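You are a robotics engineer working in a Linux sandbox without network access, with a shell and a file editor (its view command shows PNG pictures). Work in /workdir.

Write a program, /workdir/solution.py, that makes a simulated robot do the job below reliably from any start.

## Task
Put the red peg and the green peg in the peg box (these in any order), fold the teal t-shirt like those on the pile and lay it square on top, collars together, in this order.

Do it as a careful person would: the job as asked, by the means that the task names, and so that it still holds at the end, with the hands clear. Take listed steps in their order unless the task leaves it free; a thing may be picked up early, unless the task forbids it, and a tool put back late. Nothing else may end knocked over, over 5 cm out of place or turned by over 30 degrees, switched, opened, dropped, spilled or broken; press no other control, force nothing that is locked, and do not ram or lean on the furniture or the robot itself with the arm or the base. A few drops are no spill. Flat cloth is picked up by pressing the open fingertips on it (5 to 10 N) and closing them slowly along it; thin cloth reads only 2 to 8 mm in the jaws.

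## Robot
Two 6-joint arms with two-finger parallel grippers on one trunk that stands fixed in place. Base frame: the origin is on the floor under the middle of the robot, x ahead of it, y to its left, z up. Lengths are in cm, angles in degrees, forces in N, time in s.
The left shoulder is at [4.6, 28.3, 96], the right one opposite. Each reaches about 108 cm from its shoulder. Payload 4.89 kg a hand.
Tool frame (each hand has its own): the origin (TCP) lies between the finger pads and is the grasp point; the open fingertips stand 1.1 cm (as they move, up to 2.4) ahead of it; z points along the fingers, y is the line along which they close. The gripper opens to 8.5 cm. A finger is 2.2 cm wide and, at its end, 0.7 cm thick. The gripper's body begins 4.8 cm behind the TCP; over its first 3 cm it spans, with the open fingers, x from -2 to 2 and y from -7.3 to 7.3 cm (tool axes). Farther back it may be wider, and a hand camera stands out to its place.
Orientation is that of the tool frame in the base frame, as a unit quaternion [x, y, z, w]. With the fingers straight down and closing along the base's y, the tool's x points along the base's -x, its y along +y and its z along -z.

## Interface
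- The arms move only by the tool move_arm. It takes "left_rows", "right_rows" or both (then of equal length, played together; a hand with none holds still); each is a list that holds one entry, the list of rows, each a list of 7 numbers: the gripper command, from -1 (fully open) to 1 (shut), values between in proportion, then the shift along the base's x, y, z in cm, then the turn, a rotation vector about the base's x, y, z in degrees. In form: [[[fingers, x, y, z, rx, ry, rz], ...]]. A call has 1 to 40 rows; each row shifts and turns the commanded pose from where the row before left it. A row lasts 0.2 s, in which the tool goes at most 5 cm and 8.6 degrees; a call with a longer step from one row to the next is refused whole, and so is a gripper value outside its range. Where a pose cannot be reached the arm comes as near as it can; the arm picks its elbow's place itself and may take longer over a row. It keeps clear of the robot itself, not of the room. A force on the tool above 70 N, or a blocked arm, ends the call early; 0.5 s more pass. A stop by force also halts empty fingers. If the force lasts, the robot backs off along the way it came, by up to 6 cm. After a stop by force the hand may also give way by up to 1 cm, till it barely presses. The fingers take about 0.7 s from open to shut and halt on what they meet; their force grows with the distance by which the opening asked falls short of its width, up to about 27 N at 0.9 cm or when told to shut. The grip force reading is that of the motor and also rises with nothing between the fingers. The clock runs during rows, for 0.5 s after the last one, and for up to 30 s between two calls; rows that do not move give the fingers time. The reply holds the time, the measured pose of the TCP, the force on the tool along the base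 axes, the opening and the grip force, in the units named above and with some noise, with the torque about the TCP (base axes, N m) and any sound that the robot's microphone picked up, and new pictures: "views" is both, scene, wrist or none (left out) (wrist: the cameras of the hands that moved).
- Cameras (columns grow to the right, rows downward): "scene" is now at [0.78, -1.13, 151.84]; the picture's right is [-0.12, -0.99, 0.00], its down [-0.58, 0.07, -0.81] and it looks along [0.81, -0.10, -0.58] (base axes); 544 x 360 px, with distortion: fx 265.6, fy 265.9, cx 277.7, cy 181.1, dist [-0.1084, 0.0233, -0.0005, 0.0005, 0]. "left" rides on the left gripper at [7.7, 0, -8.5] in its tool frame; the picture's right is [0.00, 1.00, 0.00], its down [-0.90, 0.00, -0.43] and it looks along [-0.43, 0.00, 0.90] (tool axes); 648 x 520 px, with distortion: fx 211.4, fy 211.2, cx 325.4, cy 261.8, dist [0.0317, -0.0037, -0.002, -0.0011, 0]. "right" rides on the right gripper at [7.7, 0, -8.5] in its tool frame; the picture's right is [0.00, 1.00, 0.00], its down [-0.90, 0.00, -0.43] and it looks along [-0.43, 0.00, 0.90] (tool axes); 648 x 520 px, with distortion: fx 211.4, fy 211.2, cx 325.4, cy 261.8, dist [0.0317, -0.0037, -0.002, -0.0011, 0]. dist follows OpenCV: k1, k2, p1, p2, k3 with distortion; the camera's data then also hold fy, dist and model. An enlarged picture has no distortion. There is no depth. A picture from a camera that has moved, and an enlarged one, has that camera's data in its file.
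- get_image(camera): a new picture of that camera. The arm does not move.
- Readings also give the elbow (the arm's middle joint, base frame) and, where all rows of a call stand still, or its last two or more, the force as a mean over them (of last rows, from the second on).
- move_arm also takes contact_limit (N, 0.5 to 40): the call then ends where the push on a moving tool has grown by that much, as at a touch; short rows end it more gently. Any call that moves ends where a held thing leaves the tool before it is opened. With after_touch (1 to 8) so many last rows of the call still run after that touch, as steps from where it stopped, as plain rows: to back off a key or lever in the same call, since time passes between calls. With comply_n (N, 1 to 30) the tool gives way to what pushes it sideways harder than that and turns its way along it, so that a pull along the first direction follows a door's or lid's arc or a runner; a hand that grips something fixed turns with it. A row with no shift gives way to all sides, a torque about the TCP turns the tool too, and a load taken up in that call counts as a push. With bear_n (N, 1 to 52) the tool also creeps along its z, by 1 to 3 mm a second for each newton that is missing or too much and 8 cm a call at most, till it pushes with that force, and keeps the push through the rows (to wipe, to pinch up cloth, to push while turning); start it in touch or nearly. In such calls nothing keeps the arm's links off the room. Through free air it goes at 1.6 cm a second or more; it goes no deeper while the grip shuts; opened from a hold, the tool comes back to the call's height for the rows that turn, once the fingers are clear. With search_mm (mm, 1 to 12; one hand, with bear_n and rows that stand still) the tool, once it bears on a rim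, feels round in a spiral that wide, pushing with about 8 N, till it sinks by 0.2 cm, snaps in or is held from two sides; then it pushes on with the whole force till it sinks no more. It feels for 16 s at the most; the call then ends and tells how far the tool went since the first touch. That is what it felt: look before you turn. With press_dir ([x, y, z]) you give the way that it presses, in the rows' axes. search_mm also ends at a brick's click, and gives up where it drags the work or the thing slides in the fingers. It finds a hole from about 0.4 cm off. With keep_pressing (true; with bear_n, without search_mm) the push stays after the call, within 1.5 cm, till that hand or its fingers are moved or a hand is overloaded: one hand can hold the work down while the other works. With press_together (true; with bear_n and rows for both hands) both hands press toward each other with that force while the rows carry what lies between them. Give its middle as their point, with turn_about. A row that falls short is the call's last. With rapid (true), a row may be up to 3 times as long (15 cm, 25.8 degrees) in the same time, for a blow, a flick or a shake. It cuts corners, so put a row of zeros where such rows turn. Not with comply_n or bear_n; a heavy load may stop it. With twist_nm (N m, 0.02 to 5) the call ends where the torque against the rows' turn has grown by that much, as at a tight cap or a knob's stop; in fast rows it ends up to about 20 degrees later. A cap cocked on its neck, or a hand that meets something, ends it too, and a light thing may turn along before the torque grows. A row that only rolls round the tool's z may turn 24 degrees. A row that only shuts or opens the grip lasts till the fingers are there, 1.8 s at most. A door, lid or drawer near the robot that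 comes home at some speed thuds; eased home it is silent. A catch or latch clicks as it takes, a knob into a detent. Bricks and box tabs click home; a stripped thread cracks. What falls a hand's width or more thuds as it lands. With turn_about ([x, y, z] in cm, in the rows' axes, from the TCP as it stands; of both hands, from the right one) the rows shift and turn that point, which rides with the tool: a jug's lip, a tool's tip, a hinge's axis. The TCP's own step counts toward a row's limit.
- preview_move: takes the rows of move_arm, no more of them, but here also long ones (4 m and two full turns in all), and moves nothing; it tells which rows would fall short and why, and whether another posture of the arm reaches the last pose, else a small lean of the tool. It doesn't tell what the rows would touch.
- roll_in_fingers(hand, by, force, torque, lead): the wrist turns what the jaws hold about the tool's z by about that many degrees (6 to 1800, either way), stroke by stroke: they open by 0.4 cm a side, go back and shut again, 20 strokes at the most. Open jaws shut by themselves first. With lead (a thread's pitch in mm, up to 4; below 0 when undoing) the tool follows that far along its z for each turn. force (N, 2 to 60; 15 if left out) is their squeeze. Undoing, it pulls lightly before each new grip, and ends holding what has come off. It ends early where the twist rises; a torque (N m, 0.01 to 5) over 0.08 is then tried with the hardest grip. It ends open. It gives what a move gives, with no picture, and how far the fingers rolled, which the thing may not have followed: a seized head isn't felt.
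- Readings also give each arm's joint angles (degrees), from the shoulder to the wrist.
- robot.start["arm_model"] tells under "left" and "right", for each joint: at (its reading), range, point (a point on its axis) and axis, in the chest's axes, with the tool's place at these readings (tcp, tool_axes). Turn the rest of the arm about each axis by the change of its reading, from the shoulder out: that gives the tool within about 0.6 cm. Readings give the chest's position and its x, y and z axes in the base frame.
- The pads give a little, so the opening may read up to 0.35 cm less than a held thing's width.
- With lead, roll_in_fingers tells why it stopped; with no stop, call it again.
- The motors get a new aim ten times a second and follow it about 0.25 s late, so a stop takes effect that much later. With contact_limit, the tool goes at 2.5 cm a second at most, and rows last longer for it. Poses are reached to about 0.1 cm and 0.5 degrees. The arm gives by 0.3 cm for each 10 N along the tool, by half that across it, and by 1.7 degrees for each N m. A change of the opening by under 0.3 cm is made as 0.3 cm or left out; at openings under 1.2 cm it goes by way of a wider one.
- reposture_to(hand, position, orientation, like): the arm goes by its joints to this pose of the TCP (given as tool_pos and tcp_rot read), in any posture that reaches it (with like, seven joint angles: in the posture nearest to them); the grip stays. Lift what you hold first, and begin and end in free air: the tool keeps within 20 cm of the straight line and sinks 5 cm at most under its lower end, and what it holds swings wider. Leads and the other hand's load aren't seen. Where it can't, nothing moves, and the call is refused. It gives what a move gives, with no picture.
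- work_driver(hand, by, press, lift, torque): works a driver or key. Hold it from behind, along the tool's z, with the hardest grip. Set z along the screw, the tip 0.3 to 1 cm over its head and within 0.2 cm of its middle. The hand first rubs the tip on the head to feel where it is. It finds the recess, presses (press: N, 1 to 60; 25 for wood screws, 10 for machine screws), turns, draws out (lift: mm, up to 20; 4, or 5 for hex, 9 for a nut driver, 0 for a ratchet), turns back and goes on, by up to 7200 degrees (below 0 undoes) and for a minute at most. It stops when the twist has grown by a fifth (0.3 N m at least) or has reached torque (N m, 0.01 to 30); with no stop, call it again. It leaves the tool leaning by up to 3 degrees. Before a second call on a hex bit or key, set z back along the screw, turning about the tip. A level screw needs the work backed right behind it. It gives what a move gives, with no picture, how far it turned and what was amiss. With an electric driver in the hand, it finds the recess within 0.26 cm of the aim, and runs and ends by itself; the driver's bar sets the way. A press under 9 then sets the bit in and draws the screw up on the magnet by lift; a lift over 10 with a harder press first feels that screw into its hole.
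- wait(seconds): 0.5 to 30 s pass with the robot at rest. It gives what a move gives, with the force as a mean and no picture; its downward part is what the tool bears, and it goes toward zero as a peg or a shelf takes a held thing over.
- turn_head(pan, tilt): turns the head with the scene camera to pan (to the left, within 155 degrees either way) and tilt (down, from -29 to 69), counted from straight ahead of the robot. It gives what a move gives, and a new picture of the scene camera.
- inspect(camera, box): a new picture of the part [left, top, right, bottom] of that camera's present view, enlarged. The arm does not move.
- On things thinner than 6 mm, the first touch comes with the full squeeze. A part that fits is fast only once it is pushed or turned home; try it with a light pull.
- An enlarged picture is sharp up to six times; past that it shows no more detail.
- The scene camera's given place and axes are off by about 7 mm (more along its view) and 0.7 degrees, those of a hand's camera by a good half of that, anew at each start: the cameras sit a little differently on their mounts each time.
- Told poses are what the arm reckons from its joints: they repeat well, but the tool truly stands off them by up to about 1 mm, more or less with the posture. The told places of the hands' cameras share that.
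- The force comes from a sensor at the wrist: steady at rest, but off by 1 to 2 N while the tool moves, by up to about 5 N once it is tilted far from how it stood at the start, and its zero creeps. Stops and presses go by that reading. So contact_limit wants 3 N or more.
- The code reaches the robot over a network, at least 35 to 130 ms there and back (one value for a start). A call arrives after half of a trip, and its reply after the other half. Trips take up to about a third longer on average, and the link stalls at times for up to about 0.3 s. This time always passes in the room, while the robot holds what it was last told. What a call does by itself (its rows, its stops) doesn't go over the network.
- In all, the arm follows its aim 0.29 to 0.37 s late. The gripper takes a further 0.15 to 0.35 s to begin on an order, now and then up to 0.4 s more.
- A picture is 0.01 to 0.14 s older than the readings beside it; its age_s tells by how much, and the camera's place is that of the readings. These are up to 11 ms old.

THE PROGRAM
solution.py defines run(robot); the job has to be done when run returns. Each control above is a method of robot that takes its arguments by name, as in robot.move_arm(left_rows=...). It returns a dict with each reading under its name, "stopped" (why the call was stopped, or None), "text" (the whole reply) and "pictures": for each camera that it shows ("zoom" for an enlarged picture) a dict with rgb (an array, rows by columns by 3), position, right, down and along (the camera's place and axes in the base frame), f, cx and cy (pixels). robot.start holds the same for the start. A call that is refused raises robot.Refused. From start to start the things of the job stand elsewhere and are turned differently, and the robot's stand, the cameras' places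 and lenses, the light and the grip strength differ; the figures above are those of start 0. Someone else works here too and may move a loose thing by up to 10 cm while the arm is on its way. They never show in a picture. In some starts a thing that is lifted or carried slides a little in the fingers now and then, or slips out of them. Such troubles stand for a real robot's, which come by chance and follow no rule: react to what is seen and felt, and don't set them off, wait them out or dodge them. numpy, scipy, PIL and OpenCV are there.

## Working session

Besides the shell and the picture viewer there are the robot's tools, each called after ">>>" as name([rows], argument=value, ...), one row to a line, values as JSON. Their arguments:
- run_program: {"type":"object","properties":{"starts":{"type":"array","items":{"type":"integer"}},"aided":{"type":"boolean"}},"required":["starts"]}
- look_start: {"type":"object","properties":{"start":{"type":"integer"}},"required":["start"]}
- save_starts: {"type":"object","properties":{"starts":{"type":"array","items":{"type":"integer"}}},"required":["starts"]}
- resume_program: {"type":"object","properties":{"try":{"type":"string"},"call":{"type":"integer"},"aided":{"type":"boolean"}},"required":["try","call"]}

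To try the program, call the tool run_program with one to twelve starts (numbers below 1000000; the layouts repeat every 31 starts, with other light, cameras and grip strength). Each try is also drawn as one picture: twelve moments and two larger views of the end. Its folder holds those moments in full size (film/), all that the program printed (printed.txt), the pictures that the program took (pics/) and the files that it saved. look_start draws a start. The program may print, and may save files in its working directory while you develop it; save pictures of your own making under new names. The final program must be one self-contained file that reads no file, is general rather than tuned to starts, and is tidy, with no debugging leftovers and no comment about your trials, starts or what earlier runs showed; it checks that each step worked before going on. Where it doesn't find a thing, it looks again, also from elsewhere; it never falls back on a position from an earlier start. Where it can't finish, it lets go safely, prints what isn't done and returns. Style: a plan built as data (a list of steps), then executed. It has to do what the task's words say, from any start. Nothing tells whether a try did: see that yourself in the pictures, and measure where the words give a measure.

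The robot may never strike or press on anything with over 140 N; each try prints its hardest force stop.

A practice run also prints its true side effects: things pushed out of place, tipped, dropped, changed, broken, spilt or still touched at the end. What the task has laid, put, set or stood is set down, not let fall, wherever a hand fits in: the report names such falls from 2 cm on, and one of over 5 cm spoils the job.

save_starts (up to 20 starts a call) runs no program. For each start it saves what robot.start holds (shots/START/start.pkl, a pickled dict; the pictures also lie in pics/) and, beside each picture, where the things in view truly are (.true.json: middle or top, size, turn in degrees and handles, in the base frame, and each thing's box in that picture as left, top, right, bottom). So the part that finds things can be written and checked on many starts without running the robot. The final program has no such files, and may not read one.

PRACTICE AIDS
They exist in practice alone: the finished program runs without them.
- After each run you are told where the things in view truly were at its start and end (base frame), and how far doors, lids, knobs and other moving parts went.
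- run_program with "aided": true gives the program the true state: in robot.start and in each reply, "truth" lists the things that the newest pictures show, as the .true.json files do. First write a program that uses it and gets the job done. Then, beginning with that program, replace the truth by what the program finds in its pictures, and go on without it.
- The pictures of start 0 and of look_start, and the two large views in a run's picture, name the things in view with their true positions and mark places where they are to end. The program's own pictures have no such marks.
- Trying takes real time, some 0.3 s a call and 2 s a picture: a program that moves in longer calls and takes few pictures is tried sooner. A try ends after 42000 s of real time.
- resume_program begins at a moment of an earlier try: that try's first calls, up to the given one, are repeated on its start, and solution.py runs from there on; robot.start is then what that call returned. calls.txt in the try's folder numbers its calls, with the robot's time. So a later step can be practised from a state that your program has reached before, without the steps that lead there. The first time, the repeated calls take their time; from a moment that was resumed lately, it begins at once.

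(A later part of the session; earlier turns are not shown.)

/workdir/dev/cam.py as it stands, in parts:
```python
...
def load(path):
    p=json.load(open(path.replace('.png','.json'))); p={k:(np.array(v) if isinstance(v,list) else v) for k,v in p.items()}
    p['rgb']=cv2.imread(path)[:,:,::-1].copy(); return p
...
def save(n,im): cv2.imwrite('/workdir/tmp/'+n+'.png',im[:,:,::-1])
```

View /workdir/tmp/a.png

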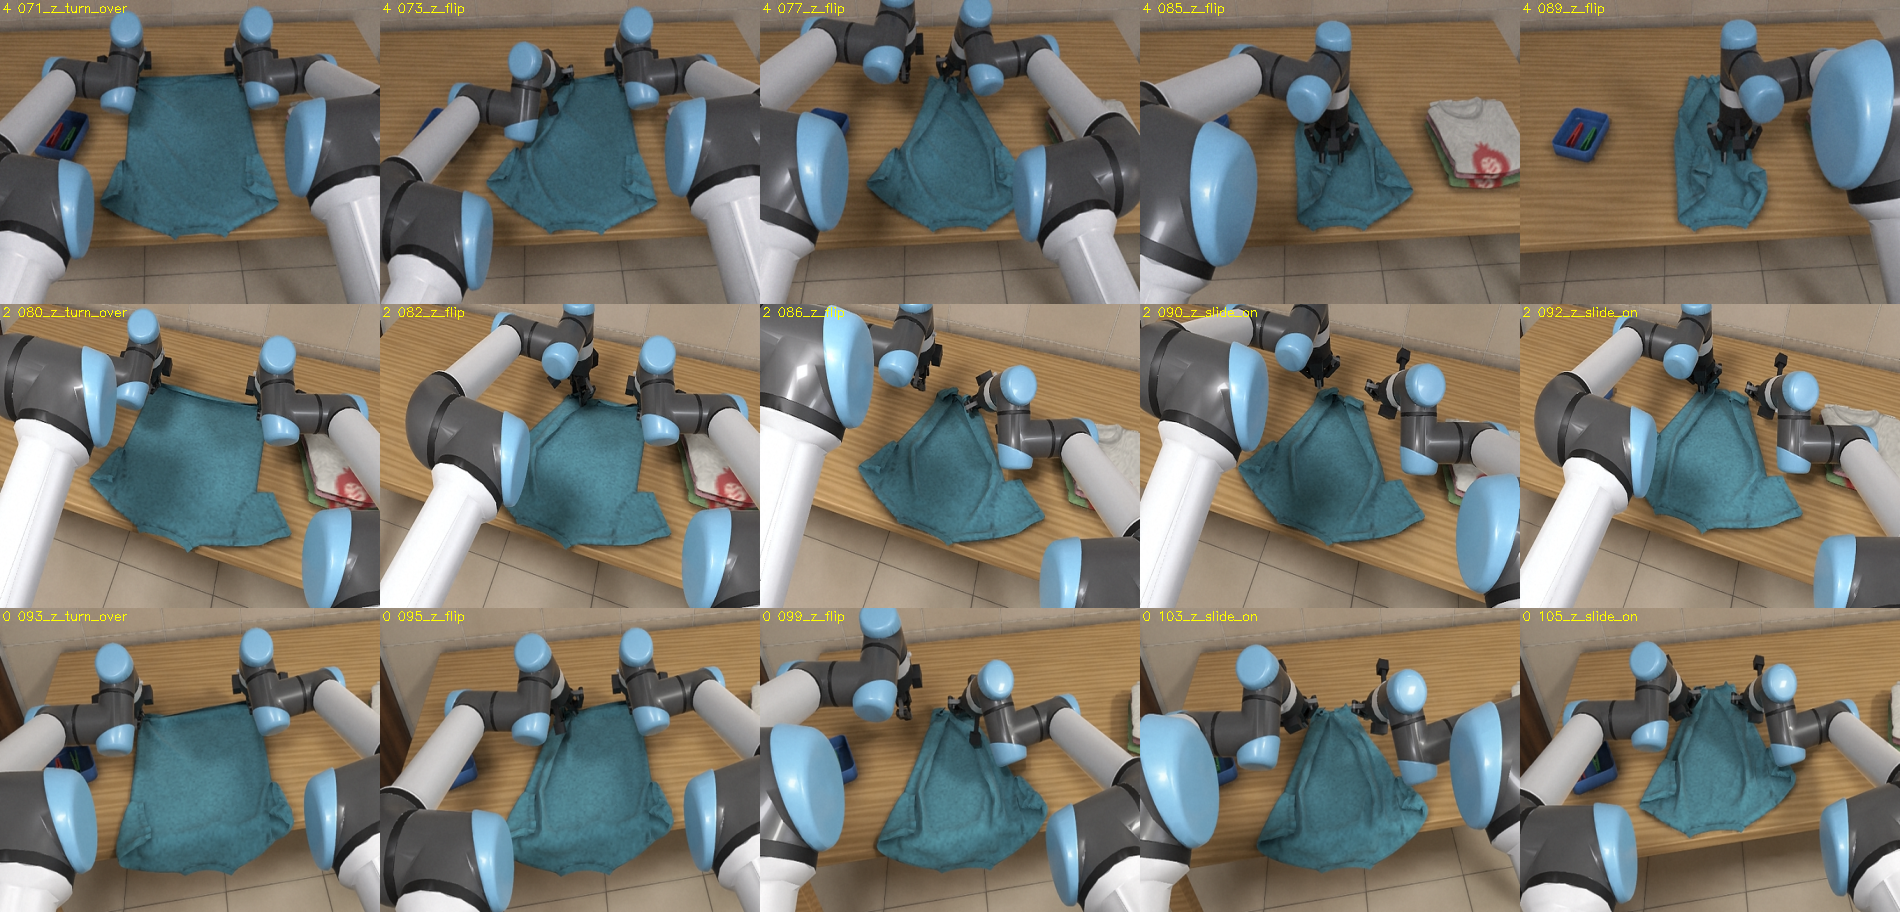

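```bash
cd /workdir/dev; rm -f ../tmp/a.png; python3 - <<'E'
import glob,pickle,cv2,numpy as np
from cam import *
T=[]
for s,ns,box in ((2,('113','115','128','131','133'),None),(2,('117','135','148'),1),(11,('117',),1),(2,('146',),None)):
    for n in ns:
        p=pickle.load(open(glob.glob(f'../runs/014_start{s}/{n}_*.pkl')[0],'rb')); im=p['rgb']; h,w=im.shape[:2]
        im=im[int(h*.12):int(h*.82),int(w*.15):int(w*.85)] if box else im[int(h*.15):int(h*.85),int(w*.15):int(w*.85)]
        im=cv2.resize(im,(380,310)); cv2.putText(im,f'{s} {n}',(2,12),0,.45,(255,255,0),1); T.append(im)
save('a',np.vstack([np.hstack(T[:5]),np.hstack(T[5:])]))
E
for s in 0 3 11; do echo == $s; grep -h "pinch\|slide_on" ../runs/014_start$s/log.txt | grep -v PIC| cut -c1-150; done; sed -n '/STEP put the green/,+32p' ../runs/014_start3/log.txt | cut -c1-170 | grep -v PIC
```

```text
== 0
73 take_corner.pinch n8 t118.5 r574 l[90.2,0.0,76.7] F[0.0,0.0,0.0] o0.23  
79 take_corner.pinch n8 t133.2 r881 r[84.5,-4.3,76.8] F[0.0,1.0,4.0] o0.32  
89 turn_over.pinch n8 t159.4 r1348 l[73.1,13.1,76.7] F[2.0,1.0,2.0] o0.20 r[77.2,-17.5,76.6] F[1.0,-0.0,2.0] o0.20  
102 turn_over.slide_on n7 t187.5 r1907 l[93.9,12.6,82.6] F[-0.0,-0.0,-2.0] o0.00 r[93.6,-4.4,82.4] F[1.0,0.0,2.0] o0.00  
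104 turn_over.slide_on n12 t190.8 r1979 l[105.4,12.5,77.0] F[-2.0,-1.0,5.0] o0.00 r[105.1,-4.4,76.5] F[-0.0,1.0,3.0] o0.00  
106 turn_over.slide_on n8 t193.3 r2011 l[93.8,19.1,90.0] F[0.0,0.0,-1.0] o0.00 r[94.0,-10.8,90.3] F[1.0,0.0,-0.0] o0.00  
111 fold_in.pinch n8 t201.6 r2080 l[87.3,19.5,76.8] F[-1.0,0.0,4.0] o0.41  
115 fold_in.pinch n8 t211.1 r2235 r[83.3,-12.5,76.9] F[-0.0,-0.0,6.0] o0.35  
121 fold_in.pinch n8 t230.3 r2486 l[80.4,19.5,76.8] F[0.0,-1.0,6.0] o0.00  
== 3
149 take_corner.pinch n8 t193.7 r776 l[85.6,34.2,76.7] F[0.0,-0.0,3.0] o0.27  
155 take_corner.pinch n8 t208.8 r1100 r[77.9,1.5,76.8] F[1.0,0.0,5.0] o0.32  
165 turn_over.pinch n8 t233.7 r1507 l[68.0,17.6,76.7] F[1.0,1.0,3.0] o0.20 r[71.1,-13.0,76.7] F[1.0,-0.0,4.0] o0.20  
178 turn_over.slide_on n7 t260.7 r2076 l[96.7,16.0,82.7] F[-0.0,0.0,-0.0] o0.00 r[95.9,-1.1,82.4] F[1.0,-1.0,-1.0] o0.00  
180 turn_over.slide_on n10 t263.5 r2120 l[104.5,15.9,76.8] F[-2.0,0.0,2.0] o0.00 r[104.1,-1.0,77.1] F[2.0,-1.0,-2.0] o0.00  
182 turn_over.slide_on n8 t265.8 r2154 l[92.9,22.7,90.1] F[-0.0,0.0,-0.0] o0.00 r[92.8,-7.4,89.5] F[2.0,-1.0,0.0] o0.00  
187 fold_half.pinch n8 t279.8 r2320 l[66.2,17.5,76.9] F[0.0,0.0,2.0] o0.36 r[62.4,0.7,76.8] F[0.0,0.0,3.0] o0.24  
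205 stack.pinch n8 t308.8 r2591 l[91.4,13.6,77.0] F[0.0,0.0,6.0] o0.68 r[87.2,-2.9,76.8] F[2.0,-0.0,3.0] o0.32  
218 stack.pinch n8 t327.4 r2853 l[89.5,8.4,76.9] F[1.0,0.0,2.0] o0.41 r[77.0,-2.6,76.9] F[1.0,0.0,5.0] o0.68  
== 11
60 take_corner.pinch n8 t87.5 r353 l[84.7,-16.2,76.8] F[-0.0,0.0,2.0] o0.25  
66 take_corner.pinch n8 t105.9 r824 r[77.9,-9.3,76.9] F[0.0,2.0,7.0] o0.56  
76 turn_over.pinch n8 t127.3 r1211 l[70.9,4.9,76.6] F[1.0,0.0,4.0] o0.17 r[74.5,-25.7,76.7] F[1.0,1.0,4.0] o0.25  
89 turn_over.slide_on n7 t155.7 r1741 l[98.4,4.3,82.4] F[-1.0,2.0,5.0] o0.00 r[98.7,-12.7,82.6] F[1.0,0.0,0.0] o0.00  
91 turn_over.slide_on n9 t158.2 r1776 l[105.3,4.3,76.3] F[-1.0,3.0,4.0] o0.00 r[105.7,-12.7,76.6] F[1.0,1.0,1.0] o0.00  
93 turn_over.slide_on n8 t160.5 r1785 l[94.4,10.6,90.2] F[-1.0,0.0,1.0] o0.00 r[94.4,-19.4,90.3] F[1.0,0.0,-0.0] o0.00  
98 fold_in.pinch n8 t173.6 r2001 l[79.9,11.3,76.7] F[1.0,-0.0,4.0] o0.67  
102 fold_in.pinch n8 t183.3 r2148 r[75.2,-27.0,76.6] F[0.0,1.0,2.0] o0.28  
108 fold_half.pinch n8 t200.6 r2434 l[64.8,4.4,77.1] F[0.0,1.0,8.0] o0.25 r[62.6,-12.6,76.9] F[1.0,0.0,3.0] o0.39  
128 stack.pinch n8 t233.4 r2760 l[90.3,1.7,76.8] F[0.0,-0.0,4.0] o0.00 r[90.9,-14.4,76.7] F[1.0,0.0,0.0] o0.00  
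132 stack.pinch n8 t239.6 r2873 l[90.4,1.6,76.9] F[0.0,-1.0,4.0] o0.39 r[90.8,-14.5,76.8] F[0.0,-0.0,0.0] o0.03  
STEP put the green peg in the box call 25
   see box R([91.2,53.4],33,13.2x11.2) err [-0.0,-0.2] 1 tilt 0 z 75.7
   see green F([82.2,1.4],167) err [0.2,0.4] 0 tilt 0 z 74.8
   see green F([82.3,0.8],167) err [0.3,-0.2] -0 tilt 0 z 74.8
32 stow_peg.take_peg n1 t43.0 r131 l[82.3,0.8,80.0] F[1.0,-0.0,1.0] o4.61  
33 stow_peg.take_peg n7 t44.8 r138 l[82.3,0.8,77.9] F[0.0,0.0,0.0] o4.61 stopped in row 6 (left hand): the force on the tool changed by as much as was asked; the commande
   see box R([91.2,53.5],32,13.2x11.2) err [-0.0,-0.1] 0 tilt 0 z 75.7
   see green F([82.1,0.9],167) err [0.1,-0.1] -0 tilt 0 z 74.8
   see green F([82.3,0.8],166) err [0.3,-0.2] -1 tilt 0 z 74.8
40 stow_peg.take_peg n1 t52.4 r163 l[82.3,0.9,80.0] F[0.0,0.0,1.0] o4.64  
41 stow_peg.take_peg n7 t54.3 r170 l[82.4,0.8,77.8] F[-0.0,1.0,2.0] o4.61 stopped in row 7 (left hand): the force on the tool changed by as much as was asked; the command
   see box R([91.2,53.5],32,13.2x11.2) err [-0.0,-0.1] 0 tilt 0 z 75.7
   see green F([82.1,0.9],166) err [0.1,-0.1] -1 tilt 0 z 74.8
   see green F([82.4,0.9],167) err [0.4,-0.1] -0 tilt 0 z 74.8
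48 stow_peg.take_peg n1 t61.7 r193 l[82.4,0.9,80.0] F[1.0,-0.0,0.0] o4.61  
49 stow_peg.take_peg n7 t63.7 r200 l[82.4,0.8,77.8] F[1.0,0.0,1.0] o4.61 stopped in row 7 (left hand): the force on the tool changed by as much as was asked; the commande
   see box R([91.2,53.5],32,13.2x11.1) err [-0.0,-0.1] 0 tilt 0 z 75.7
   see green F([82.1,0.9],167) err [0.1,-0.1] -0 tilt 0 z 74.8
   see green F([82.3,0.8],167) err [0.3,-0.2] -0 tilt 0 z 74.8
56 stow_peg.take_peg n1 t71.4 r226 l[82.3,0.9,80.0] F[0.0,-0.0,0.0] o4.64  
57 stow_peg.take_peg n8 t73.6 r234 l[82.4,0.9,77.6] F[1.0,0.0,1.0] o4.64 stopped in row 8 (left hand): the force on the tool changed by as much as was asked; the commande
STEP put the green peg in the box call 82
   see box R([91.2,53.5],32,13.2x11.1) err [-0.0,-0.1] 0 tilt 0 z 75.7
   see green F([82.1,0.8],166) err [0.1,-0.2] -1 tilt 0 z 74.8
   see green F([82.3,0.8],167) err [0.3,-0.2] -0 tilt 0 z 74.8
89 stow_peg.take_peg n1 t112.1 r373 l[82.3,0.8,80.0] F[1.0,-0.0,0.0] o4.64  
90 stow_peg.take_peg n8 t114.6 r383 l[82.3,0.9,77.2] F[0.0,-0.0,-0.0] o4.64 stopped in row 8 (left hand): the force on the tool changed by as much as was asked; the comma
   see box R([91.1,53.5],32,13.2x11.1) err [-0.1,-0.1] 0 tilt 0 z 75.7
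   see green F([82.2,0.8],167) err [0.2,-0.2] -0 tilt 0 z 74.8
   see green F([82.3,0.9],167) err [0.3,-0.1] -0 tilt 0 z 74.8
97 stow_peg.take_peg n1 t123.0 r413 l[82.2,0.8,80.0] F[0.0,0.0,0.0] o4.64  
98 stow_peg.take_peg n7 t125.1 r422 l[82.4,0.8,77.2] F[-0.0,1.0,1.0] o4.64 stopped in row 7 (left hand): the force on the tool changed by as much as was asked; the comman
   see box R([91.1,53.5],32,13.1x11.2) err [-0.1,-0.1] 0 tilt 0 z 75.7
   see green F([82.1,0.9],167) err [0.1,-0.1] 0 tilt 0 z 74.8
   see green F([82.3,0.9],167) err [0.3,-0.1] -0 tilt 0 z 74.8
105 stow_peg.take_peg n1 t132.7 r448 l[82.3,0.8,80.1] F[0.0,0.0,-0.0] o4.61  
106 stow_peg.take_peg n8 t135.1 r457 l[82.4,0.8,77.1] F[0.0,0.0,0.0] o4.61 stopped in row 8 (left hand): the force on the tool changed by as much as was asked; the comman
   see box R([91.2,53.5],33,13.2x11.2) err [-0.0,-0.1] 1 tilt 0 z 75.7
   see green F([82.2,0.9],167) err [0.2,-0.1] -0 tilt 0 z 74.8
   see green F([82.3,0.8],167) err [0.3,-0.2] -0 tilt 0 z 74.8
113 stow_peg.take_peg n1 t142.7 r485 l[82.3,0.9,80.0] F[1.0,0.0,0.0] o4.64  
114 stow_peg.take_peg n8 t145.1 r494 l[82.5,0.8,77.1] F[1.0,0.0,0.0] o4.64 stopped in row 8 (left hand): the force on the tool changed by as much as was asked; the comman
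```

View /workdir/tmp/a.png

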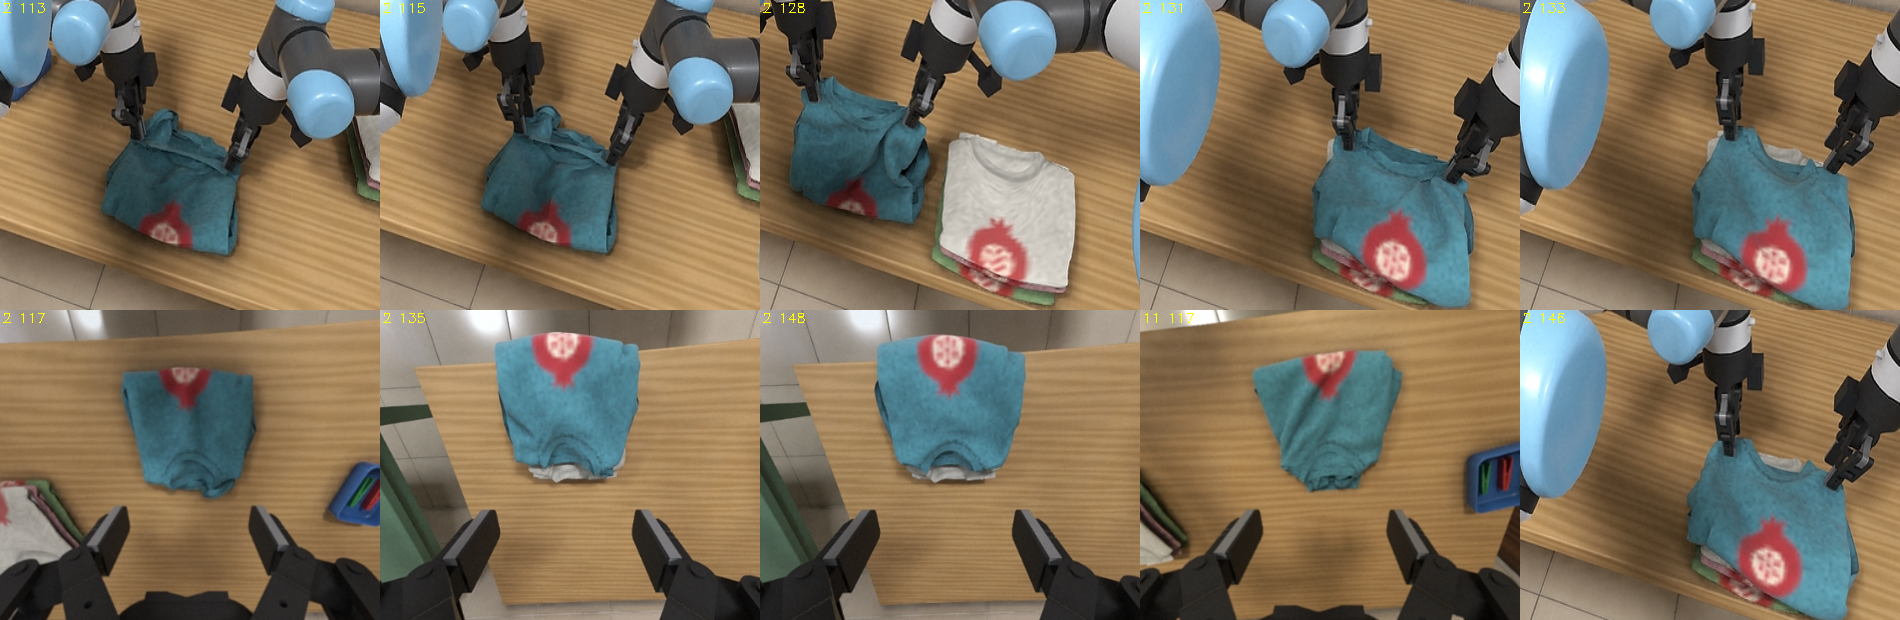

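```bash
cd /workdir/dev; rm -f ../tmp/a.png; python3 - <<'E'
import glob,pickle,cv2,numpy as np
from cam import *
T=[]
for f in sorted(glob.glob('../runs/014_start2/*lying*.pkl'))+sorted(glob.glob('../runs/014_start11/*lying*.pkl'))+sorted(glob.glob('../runs/014_start3/*lying*.pkl'))[:2]+sorted(glob.glob('../runs/013_start[04]/*_fold_half.pkl'))[1::4]:
    im=pickle.load(open(f,'rb'))['rgb']
    if im.shape[1]!=648: continue
    im=cv2.resize(im[170:410,200:450],(375,360),interpolation=cv2.INTER_CUBIC); im=np.clip(im*1.4,0,255).astype(np.uint8); cv2.putText(im,f[8:-4],(2,12),0,.45,(255,255,0),1); T.append(im)
T=T[:7]; T.append(cv2.resize(pickle.load(open('../runs/014_start3/031_take_peg.pkl','rb'))['rgb'],(375,360)))
T+=[T[0]*0]*(8-len(T))
save('a',np.vstack([np.hstack(T[:4]),np.hstack(T[4:])]))
E
```

```text
(no output)
```

View /workdir/tmp/a.png

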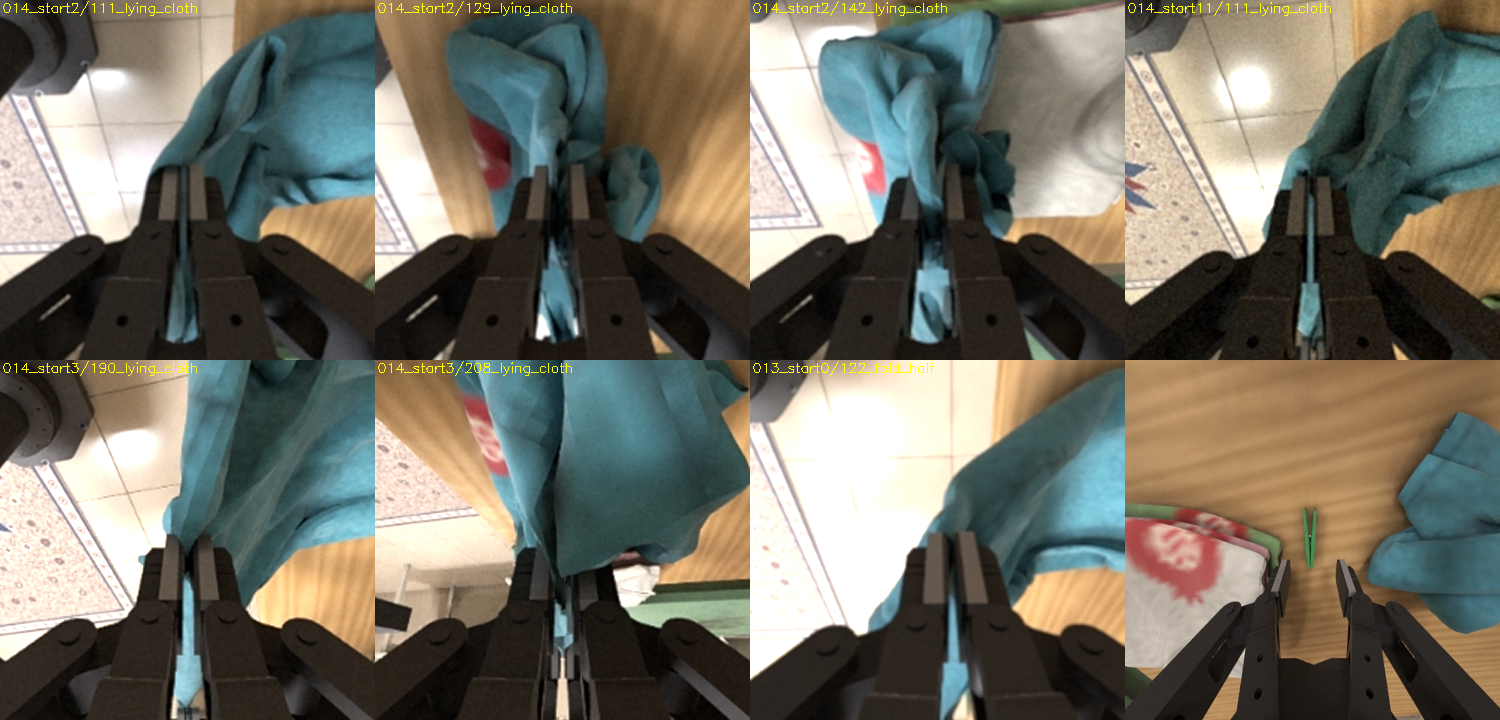

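```bash
cd /workdir/dev; ls; wc -l p1_base.py p2_vision.py p3_job.py hooks.py; cat p1_base.py
```

```text
base0.py
build.sh
cam.py
chain.py
col.py
core.py
e1.py
e2.py
e3.py
e4.py
e5.py
e6.py
fs.txt
hooks.py
k.py
keys.py
lay.py
lg.py
lib.py
mock.py
mock0.py
mockall.sh
o1.txt
o2.txt
old
opt.py
p1_base.py
p2_vision.py
p3_job.py
sh2.py
sheet.py
t_reach.py
t_vis.py
tab.py
tv.py
tv2.py
v1.py
x.py
  294 p1_base.py
  212 p2_vision.py
  742 p3_job.py
  104 hooks.py
 1352 total
"""Put two pegs in their box, fold a t-shirt and lay it on the pile of folded ones.

The shirt is stretched between its sleeves and drawn up over the table's edge, which smooths it; taken
by its hem it is drawn up once more, face down, and folded.  Laying it on the pile takes both hands,
so the pile is slid to where both reach and is pushed back to its place afterwards.
Lengths are in cm, angles in degrees.
"""
from collections import Counter, namedtuple

import cv2
import numpy as np
from scipy import ndimage, optimize
from scipy.spatial.transform import Rotation

HANDS = ('left', 'right')
SIDE = {'left': 1, 'right': -1}
OTHER = {'left': 'right', 'right': 'left'}
UP = np.array([0.0, 0.0, 1.0])
OPEN = 8.5

USUAL_TABLE_HEIGHT = 75.0
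WOOD = (0.26, -0.42)        # log(red / green) and log(blue / green) of a wooden top
PEG_THICKNESS = 1.6
BOX_HEIGHT = 3.5
PILE_HEIGHT = 6.2

# The shirt's pattern: t runs from the tips of the collar to the hem, s across.
SHIRT_LENGTH = 48.7
BODY_HALF_WIDTH = 17.2
PRINT_FROM_HEM = 27.0
COLLAR_PROFILE = {0.0: 1.1, 3.0: 0.8, 5.5: 0.0, 7.0: 0.95, 10.0: 2.15, 14.4: 4.1}      # s: t

# Where it is held.
SLEEVE_SPAN = 50.0
HEM_HOLD = 15.4             # s
ARMPIT_HOLD = 17.5          # t
FOLD_MARGIN = 1.25          # a side is turned over this far inside the finished edge
Pinch = namedtuple('Pinch', 'depth opening width')
COLLAR_PINCH = Pinch(5.4, 4.4, 16.0)
PACKET_PINCH = Pinch(5.2, 6.0, 15.0)


class Trouble(Exception):
    """A step did not work."""


# ---------------------------------------------------------------- geometry

def vec(*values):
    return np.array(values, float)


def heading(az):
    return vec(np.cos(np.radians(az)), np.sin(np.radians(az)), 0)


def azimuth(v):
    return float(np.degrees(np.arctan2(v[1], v[0])))


def wrap(angle, period=360):
    return (angle + period / 2) % period - period / 2


def gap(p, q):
    return float(np.hypot(p[0] - q[0], p[1] - q[1]))


def level(p, z):
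    return vec(p[0], p[1], z)


def turn(axis, angle):
    return Rotation.from_rotvec(axis * angle, degrees=True)


class Frame:
    """A place on the table and a direction."""

    def __init__(self, origin, az):
        self.origin, self.az = np.array(origin, float), az
        self.x, self.y = heading(az), heading(az + 90)

    def at(self, ahead=0.0, left=0.0, up=0.0):
        return self.origin + ahead * self.x + left * self.y + up * UP

    def local(self, points):
        shift = np.asarray(points)[..., :2] - self.origin[:2]
        return np.stack([shift @ self.x[:2], shift @ self.y[:2]], -1)

    def moved(self, ahead=0.0, left=0.0, angle=0.0):
        return Frame(self.at(ahead, left), self.az + angle)


class Rect(Frame):
    """A rectangle round its frame's origin."""

    def __init__(self, origin, az, length, width):
        super().__init__(origin, az)
        self.length, self.width = length, width

    def corners(self):
        return np.array([self.at(a * self.length / 2, b * self.width / 2)
                         for a, b in ((1, 1), (-1, 1), (-1, -1), (1, -1))])

    def placed(self, origin, az):
        return Rect(origin, az, self.length, self.width)

    def facing(self, az):
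        """The same rectangle, with the one of its four directions that lies nearest to az."""
        quarters = round(wrap(az - self.az) / 90)
        size = (self.width, self.length) if quarters % 2 else (self.length, self.width)
        return Rect(self.origin, wrap(self.az + 90 * quarters), *size)


# ---------------------------------------------------------------- arms

def tool(yaw, tilt=0.0, towards=None):
    """Fingers down and closing across yaw, their tips then swung by tilt towards a direction."""
    towards = yaw if towards is None else towards
    return turn(heading(towards - 90), tilt) * turn(UP, yaw) * Rotation.from_quat([0, 1, 0, 0])


def tip_lead(opening):
    """How far the fingertips stand ahead of the grasp point."""
    return 2.4 - 1.3 * (opening / OPEN) ** 2.2


def corner_drop(rot):
    """How far a leaning fingertip's lower corner lies under its middle."""
    return 1.1 * abs(rot.as_matrix()[2, 0])


def arm_base(hand):
    return vec(6, 42 * SIDE[hand], 96)


def outward(hand, point):
    return azimuth(point - arm_base(hand))


def nearest_hand(point):
    return min(HANDS, key=lambda hand: gap(point, arm_base(hand)))


def margins(hand, tip, rot):
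    """What the arm has to spare at this fingertip pose: in its stretch and in its joints' ranges."""
    upper, fore = 42.5, 39.2
    x_axis, _, z_axis = rot.as_matrix().T
    wrist = tip - 26.6 * z_axis - arm_base(hand)
    pan = azimuth(wrist) + SIDE[hand] * np.degrees(np.arcsin(13.4 / max(np.hypot(*wrist[:2]), 13.5)))
    link = np.cross(z_axis, heading(pan + 90))
    link /= max(np.linalg.norm(link), 1e-9)
    out, up = (wrist - 10 * link) @ heading(pan), (wrist - 10 * link)[2]
    span = np.hypot(out, up)
    elbow = np.arccos(np.clip((span ** 2 - upper ** 2 - fore ** 2) / (2 * upper * fore), -1, 1))
    shoulder = np.arctan2(out, up) - np.arctan2(fore * np.sin(elbow), upper + fore * np.cos(elbow))
    pitch = shoulder + elbow + np.arctan2(link[2], link @ heading(pan))
    roll = np.arctan2(z_axis @ np.cross(link, x_axis), -link @ x_axis)
    spare = vec(112, 150, 273, 175) - np.degrees([shoulder, elbow, pitch, abs(roll)])
    return 81.5 - span, spare.min() / 3


def slack(hand, tip, rot):
    return min(margins(hand, tip, rot))


def leaned(hand, tip, rot, tilt):
    """This orientation with the fingertips swung away from the arm's base."""
    return turn(heading(outward(hand, tip) - 90), tilt) * rot


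def stretched(hand, tip, rot):
    """This orientation, leaned outward as far as the arm's length calls for."""
    for tilt in range(0, 80):
        if margins(hand, tip, leaned(hand, tip, rot, tilt))[0] > 0.6:
            return leaned(hand, tip, rot, tilt)
    return rot


def reach(lane, across, tilt=44):
    """How far along a lane both hands reach at table height, each that far to its side of the middle."""
    for ahead in np.arange(SHIRT_LENGTH, 10, -0.5):
        tips = {hand: lane.at(ahead, SIDE[hand] * across, 2) for hand in HANDS}
        if all(margins(hand, tip, leaned(hand, tip, tool(lane.az), tilt))[0] > 0.8 for hand, tip in tips.items()):
            break
    return ahead


def least_tilt(poses, least=0, most=34):
    """The smallest tilt at which all of poses(tilt), as (hand, tip, rot), can be reached; else None."""
    for tilt in np.arange(least, most + 1, 2.0):
        if all(slack(*pose) > 0.8 for pose in poses(tilt)):
            return tilt
    return None


def natural_yaw(hand, point, axis):
    """The direction along an axis that points away from the arm."""
    away = outward(hand, point) - 10 * SIDE[hand]
    return away + wrap(axis - away, 180)


def upright(hand, points, axis, least=0, most=34):
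    """An orientation that closes across the axis, with level fingertips, and reaches all points."""
    yaw = natural_yaw(hand, points[0], axis)
    tilt = least_tilt(lambda t: [(hand, p, tool(yaw, t)) for p in points], least, most)
    return None if tilt is None else tool(yaw, tilt)


def pair(frame, ahead, up, width, tilt=0.0, lean=0.0):
    """Both hands side by side, closing along the frame, tilted forward and leaning apart."""
    return {hand: (frame.at(ahead, SIDE[hand] * width / 2, up),
                   turn(frame.x, -SIDE[hand] * lean) * tool(frame.az - 90 * SIDE[hand], tilt, frame.az))
            for hand in HANDS}


def listed(key):
    return [(hand, *key[hand][:2]) for hand in HANDS if hand in key]


def jaws(opening, hands=HANDS, rows=1):
    return dict({hand: (None, None, opening) for hand in hands}, rows=rows)


def pause(rows=1):
    return {'rows': rows}


class Arms:
    """Moves the fingertips through keys: {hand: (tip, rot, opening), 'rows': at least, 'step': cm a row}.

    What a key leaves out stays as it is.
    """

    def __init__(self, robot):
        self.robot, self.reading = robot, robot.start
        self.opening = {hand: robot.start[hand + '_opening'] for hand in HANDS}

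    def rot(self, hand):
        return Rotation.from_quat(self.reading[hand + '_tcp_rot'])

    def tip(self, hand):
        return vec(*self.reading[hand + '_tool_pos']) + tip_lead(self.opening[hand]) * self.rot(hand).apply(UP)

    def width(self, hand):
        return self.reading[hand + '_opening']

    def holds(self, hand):
        return self.opening[hand] == 0 and self.width(hand) > 0.08

    def rows(self, keys):
        hands = [hand for hand in HANDS if any(hand in key for key in keys)]
        rows = {hand: [] for hand in hands}
        state = {hand: (self.tip(hand), self.rot(hand), self.opening[hand]) for hand in hands}
        for key in keys:
            count, step, legs = key.get('rows', 1), key.get('step', 4.9), {}
            for hand in hands:
                tip0, rot0, open0 = state[hand]
                asked = (*key.get(hand, ()), None, None, None)
                tip, rot, opening = (old if new is None else new for new, old in zip(asked, state[hand]))
                rot = stretched(hand, tip, rot)
                shift = tip - tip_lead(opening) * rot.apply(UP) - tip0 + tip_lead(open0) * rot0.apply(UP)
                twist = (rot * rot0.inv()).as_rotvec(degrees=True)
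                legs[hand], state[hand] = (open0, opening, shift, twist), (tip, rot, opening)
                count = max(count, int(np.ceil(np.linalg.norm(shift) / step)),
                            int(np.ceil(np.linalg.norm(twist) / (1.7 * max(step, 5)))))
            for hand, (open0, opening, shift, twist) in legs.items():
                for width in np.linspace(open0, opening, count + 1)[1:]:
                    grip = np.clip(1 - 2 * width / OPEN, -1, 1)
                    rows[hand].append([float(x) for x in (grip, *shift / count, *twist / count)])
        return rows, state

    def move(self, *keys, feel=None):
        """Play the keys.  With feel (N) the move may end at a touch; tells whether it did."""
        rows, goal = self.rows(keys)
        options = {'contact_limit': feel} if feel else {}
        if any(key.get('step', 0) > 5 for key in keys):
            options['rapid'] = True
        for first in range(0, len(next(iter(rows.values()))), 40):
            part = {hand + '_rows': [own[first:first + 40]] for hand, own in rows.items()}
            self.reading = self.robot.move_arm(**part, **options)
            if self.reading['stopped']:
                break
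        before = dict(self.opening)
        self.opening.update({hand: goal[hand][2] for hand in goal})
        missed = any(np.linalg.norm(self.tip(hand) - goal[hand][0]) > 2.5 for hand in goal)
        if self.reading['stopped'] or missed:
            for hand in goal:
                shut = self.width(hand) < 2.2 and 0 in (before[hand], goal[hand][2])
                self.opening[hand] = 0 if shut else self.width(hand)
            if not (feel and self.reading['stopped']):
                raise Trouble(self.reading['stopped'] or 'an arm fell short of its aim')
        return bool(self.reading['stopped'])
```

```bash
cd /workdir/dev; cat p2_vision.py
```

```text
# ---------------------------------------------------------------- pictures

def project(picture, points):
    shift = points - np.asarray(picture['position'])
    depth = shift @ np.asarray(picture['along'])
    x, y = (shift @ np.asarray(picture[axis]) / np.maximum(depth, 1e-3) for axis in ('right', 'down'))
    r2 = np.minimum(x * x + y * y, 10)
    if picture.get('dist') is not None:
        k1, k2, p1, p2, k3 = picture['dist']
        gain = 1 + k1 * r2 + k2 * r2 ** 2 + k3 * r2 ** 3
        x, y = (x * gain + 2 * p1 * x * y + p2 * (r2 + 2 * x * x),
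                y * gain + p1 * (r2 + 2 * y * y) + 2 * p2 * x * y)
    pixels = np.stack([picture['f'] * x + picture['cx'], picture.get('fy', picture['f']) * y + picture['cy']], -1)
    pixels[(depth <= 0) | (r2 > 4.5)] = -1000
    return pixels.astype(np.float32)


def chroma(rgb):
    logs = np.log(rgb.astype(np.float32) + 4)
    return np.stack([logs[..., 0] - logs[..., 1], logs[..., 2] - logs[..., 1], logs[..., 1]], -1)


def disc(radius):
    size = 2 * int(round(radius)) + 1
    return cv2.getStructuringElement(cv2.MORPH_ELLIPSE, (size, size))


class Top:
    """A picture redrawn from above at one height, and sorted into colours measured against the table's."""

    def __init__(self, picture, centre, z, half=45, scale=4):
        self.scale, self.z, self.eye = scale, z, np.asarray(picture['position'])
        self.corner = vec(centre[0], centre[1]) - half + 0.5 / scale
        steps = np.arange(int(2 * half * scale)) / scale
        self.grid = np.stack(np.meshgrid(self.corner[0] + steps, self.corner[1] + steps, indexing='ij'), -1)
        pixels = project(picture, np.dstack([self.grid, np.full(self.grid.shape[:2], z)]))
        rgb = cv2.GaussianBlur(np.ascontiguousarray(picture['rgb']), (3, 3), 0.7)
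        inside = ((pixels > 1) & (pixels < vec(rgb.shape[1], rgb.shape[0]) - 2)).all(-1)
        inside[[0, -1]] = inside[:, [0, -1]] = False
        sample = chroma(rgb[::4, ::4]).reshape(-1, 3)
        wood = sample[(np.abs(sample[:, :2] - WOOD) < 0.12).all(-1)]
        wood = np.median(wood, 0) if len(wood) > 50 else vec(*WOOD, 4.8)
        a, b, light = np.moveaxis(chroma(cv2.remap(rgb, pixels, None, cv2.INTER_LINEAR)) - wood, -1, 0)
        grey = (a > -0.42) & (a < -0.09) & (b > 0.17) & (b < 0.6)
        self.seen = inside & ~self.grown(self.cleaned(grey & (light < -0.95), 0.5), 0.8)
        self.table = inside & (np.abs(a) < 0.12) & (np.abs(b) < 0.14)
        self.blue = inside & (a < -0.3) & (b > 0.66)
        self.teal = inside & (a < -0.4) & (b > 0.2) & (b < 0.66) & (b < 0.1 - 0.85 * a) & (light > -1.3)
        self.red = inside & (a > 0.28) & (b > -0.15)
        self.green = inside & (a < -0.33) & (b < 0.12)
        self.white = inside & grey & (light > -0.5)

    def grown(self, mask, radius):
        return cv2.dilate(mask.astype(np.uint8), disc(radius * self.scale)) > 0

    def cleaned(self, mask, radius):
        return cv2.morphologyEx(mask.astype(np.uint8), cv2.MORPH_OPEN, disc(radius * self.scale)) > 0

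    def closed(self, mask, radius):
        return ndimage.binary_fill_holes(~self.cleaned(~mask, radius))

    def area(self, mask):
        return mask.sum() / self.scale ** 2

    def blobs(self, mask, least, most):
        labels, _ = ndimage.label(mask)
        areas = np.bincount(labels.ravel()) / self.scale ** 2
        return [labels == i for i in np.argsort(-areas) if i and least <= areas[i] <= most][:12]

    def rim_share(self, blob, mask):
        rim = self.grown(blob, 2.2) & ~self.grown(blob, 1.0) & self.seen
        return mask[rim].mean() if rim.any() else 0.0

    def contour(self, blob):
        line = max(cv2.findContours(blob.astype(np.uint8), cv2.RETR_EXTERNAL, cv2.CHAIN_APPROX_NONE)[0], key=len)
        return line[:, 0, ::-1] / self.scale + self.corner

    def rect(self, blob, z):
        (x, y), (length, width), az = cv2.minAreaRect(self.contour(blob).astype(np.float32))
        return Rect((x, y, z), az, length + 1 / self.scale, width + 1 / self.scale)

    def read(self, field, points):
        cells = (points - self.corner) * self.scale
        return ndimage.map_coordinates(field, [cells[..., 0], cells[..., 1]], order=1, mode='nearest')

    def fit(self, blob, lines, guesses, z, usable=None):
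        """Lay lines (the blob on their right) on the blob's edge; gives their frame and the mean misfit."""
        inward = ndimage.distance_transform_edt(blob) - ndimage.distance_transform_edt(~blob) - blob + 0.5
        inward /= self.scale
        weight = (self.seen if usable is None else self.seen & usable).astype(float)
        points, normals = sampled(lines)
        offsets = vec(0, 1.5, -1.5)[:, None]
        probes = points + offsets[..., None] * normals

        def misfit(poses):
            x, y, angle = (poses[..., i, None, None] for i in range(3))
            cos, sin = np.cos(angle / 15), np.sin(angle / 15)
            places = np.stack([x + cos * probes[..., 0] - sin * probes[..., 1],
                               y + sin * probes[..., 0] + cos * probes[..., 1]], -1)
            errors = np.minimum(np.abs(self.read(inward, places) - 0.9 * offsets), 1.5)
            counts = self.read(weight, places)
            hidden = 1 - counts.mean((-1, -2))
            return (errors * counts).mean((-1, -2)) + 0.4 * hidden + 3 * np.maximum(hidden - 0.45, 0)

        starts = np.array([[*guess.origin[:2], 15 * np.radians(guess.az)] for guess in guesses])
        simplex = np.vstack([np.zeros(3), 0.8 * np.eye(3)])
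        best = min((optimize.minimize(misfit, start, method='Nelder-Mead',
                                      options={'xatol': 0.05, 'fatol': 0.003, 'initial_simplex': start + simplex})
                    for start in starts[np.argsort(misfit(starts))[:5]]), key=lambda result: result.fun)
        return Frame((*best.x[:2], z), wrap(np.degrees(best.x[2] / 15))), float(best.fun)


def sampled(lines):
    """Points about 1 cm apart along lines, and the normals to their right."""
    points, normals = [], []
    for start, end in (leg for line in lines for leg in zip(np.array(line[:-1]), np.array(line[1:]))):
        length = np.linalg.norm(end - start)
        count = max(int(round(length)), 1)
        points += [start + (end - start) * (i + 0.5) / count for i in range(count)]
        normals += [vec(end[1] - start[1], start[0] - end[0]) / length] * count
    return np.array(points), np.array(normals)


def rect_line(rect):
    a, b = rect.length / 2, rect.width / 2
    return [(-a, -b), (-a, b), (a, b), (a, -b), (-a, -b)]


def collar_line(half_width):
    return [(np.interp(abs(s), list(COLLAR_PROFILE), list(COLLAR_PROFILE.values())), s)
            for s in np.linspace(-half_width, half_width, 21)]


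def hem_line(half_width, sides, t=SHIRT_LENGTH):
    """The hem at t, and that much of both sides."""
    return [(t - sides, half_width), (t, half_width), (t, -half_width), (t - sides, -half_width)]


def see_shirt(top):
    cloth = top.cleaned(top.teal, 0.5)
    blobs = [blob for blob in top.blobs(cloth, 60, 6000) if top.rim_share(blob, top.table | top.white) > 0.4]
    blobs.sort(key=lambda blob: top.rim_share(blob, top.table) < 0.25)
    if not blobs:
        return None
    print_patch = top.grown(top.red, 0.6) & top.closed(blobs[0], 5) & ~top.table
    return ndimage.binary_fill_holes(blobs[0] | print_patch)


def see_packet(top, blob, like):
    """The folded shirt's rectangle by the middles of its edges, and how far anything stands out of that."""
    guesses = [Frame(top.grid[blob].mean(0), like.az + angle) for angle in range(-30, 31, 6)]
    frame, _ = top.fit(blob, [rect_line(like)], guesses, like.origin[2])
    points = frame.local(top.contour(blob))
    half, edges = vec(like.length, like.width) / 2, np.zeros((2, 2))
    for axis in (0, 1):
        along = points[np.abs(points[:, 1 - axis]) < 0.7 * half[1 - axis], axis]
        if not (along < 0).any() or not (along > 0).any():
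            return None, None
        edges[:, axis] = np.median(along[along < 0]), np.median(along[along > 0])
    rect = Rect(frame.at(*edges.mean(0)), frame.az, *(edges[1] - edges[0] + 1 / top.scale))
    return rect, float(np.maximum(edges[0] - points, points - edges[1]).max())


def see_box(top, z):
    blobs = [blob for blob in top.blobs(top.closed(top.blue, 0.7), 70, 330) if top.rim_share(blob, top.table) > 0.4]
    return top.rect(blobs[0], z) if blobs else None


def see_pile(top, z):
    """The top shirt of the pile, pointing from its print to its collar."""
    for blob in top.blobs(top.cleaned(top.closed(top.cleaned(top.white, 0.4) | top.red, 0.6), 2), 280, 800):
        if top.rim_share(blob, top.table) > 0.3 and top.area(blob & top.red) > 5:
            rect = top.rect(blob, z)
            return rect.facing(azimuth(rect.origin[:2] - top.grid[blob & top.red].mean(0)))
    return None


def see_peg(top, colour, z):
    found = []
    for blob in top.blobs(~top.cleaned(~getattr(top, colour), 0.4), 2.5, 32):
        points = top.grid[blob]
        axis = np.linalg.eigh(np.cov(points.T))[1][:, 1]
        spans = Frame(points.mean(0), azimuth(axis)).local(points)
        (near, right), (far, left) = np.percentile(spans, [1, 99], axis=0)
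        bare = top.rim_share(blob, top.table | top.blue | top.green | top.red)
        if 4 < far - near < 11 and left - right < 5 and top.rim_share(blob, top.white) < 0.25:
            middle = points.mean(0) + axis * (near + far) / 2
            found.append((bare - 0.1 * abs(far - near - 7), Frame((*middle, z), azimuth(axis))))
    return max(found, key=lambda item: item[0])[1] if found else None


def see_edge(top, near):
    """The table's edge on the robot's side, as a frame abreast of a point on the table, facing inward."""
    table = max(top.blobs(top.cleaned(top.closed(top.table, 0.8), 1), 500, 1e5), key=np.sum, default=None)
    if table is None:
        return None
    points = top.contour(table)
    points = points[top.read(top.grown(~top.seen, 1.5).astype(float), points) == 0] - near[:2]
    best = (0, None, None)
    for az in azimuth(near) + np.arange(-70, 70, 0.5):
        depths = points @ heading(az)[:2]
        counts, bins = np.histogram(depths, np.arange(-60, -2, 0.5))
        counts = counts[1:] + counts[:-1]
        if counts.max() > best[0]:
            best = (counts.max(), az, np.abs(depths - bins[counts.argmax() + 1]) < 0.7)
    if best[0] < 25 * top.scale:
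        return None
    inliers = points[best[2]]
    az = best[1] + wrap(azimuth(np.linalg.eigh(np.cov(inliers.T))[1][:, 0]) - best[1], 180)
    return Frame(level(near, top.z) + heading(az) * (inliers.mean(0) @ heading(az)[:2]), az)
```

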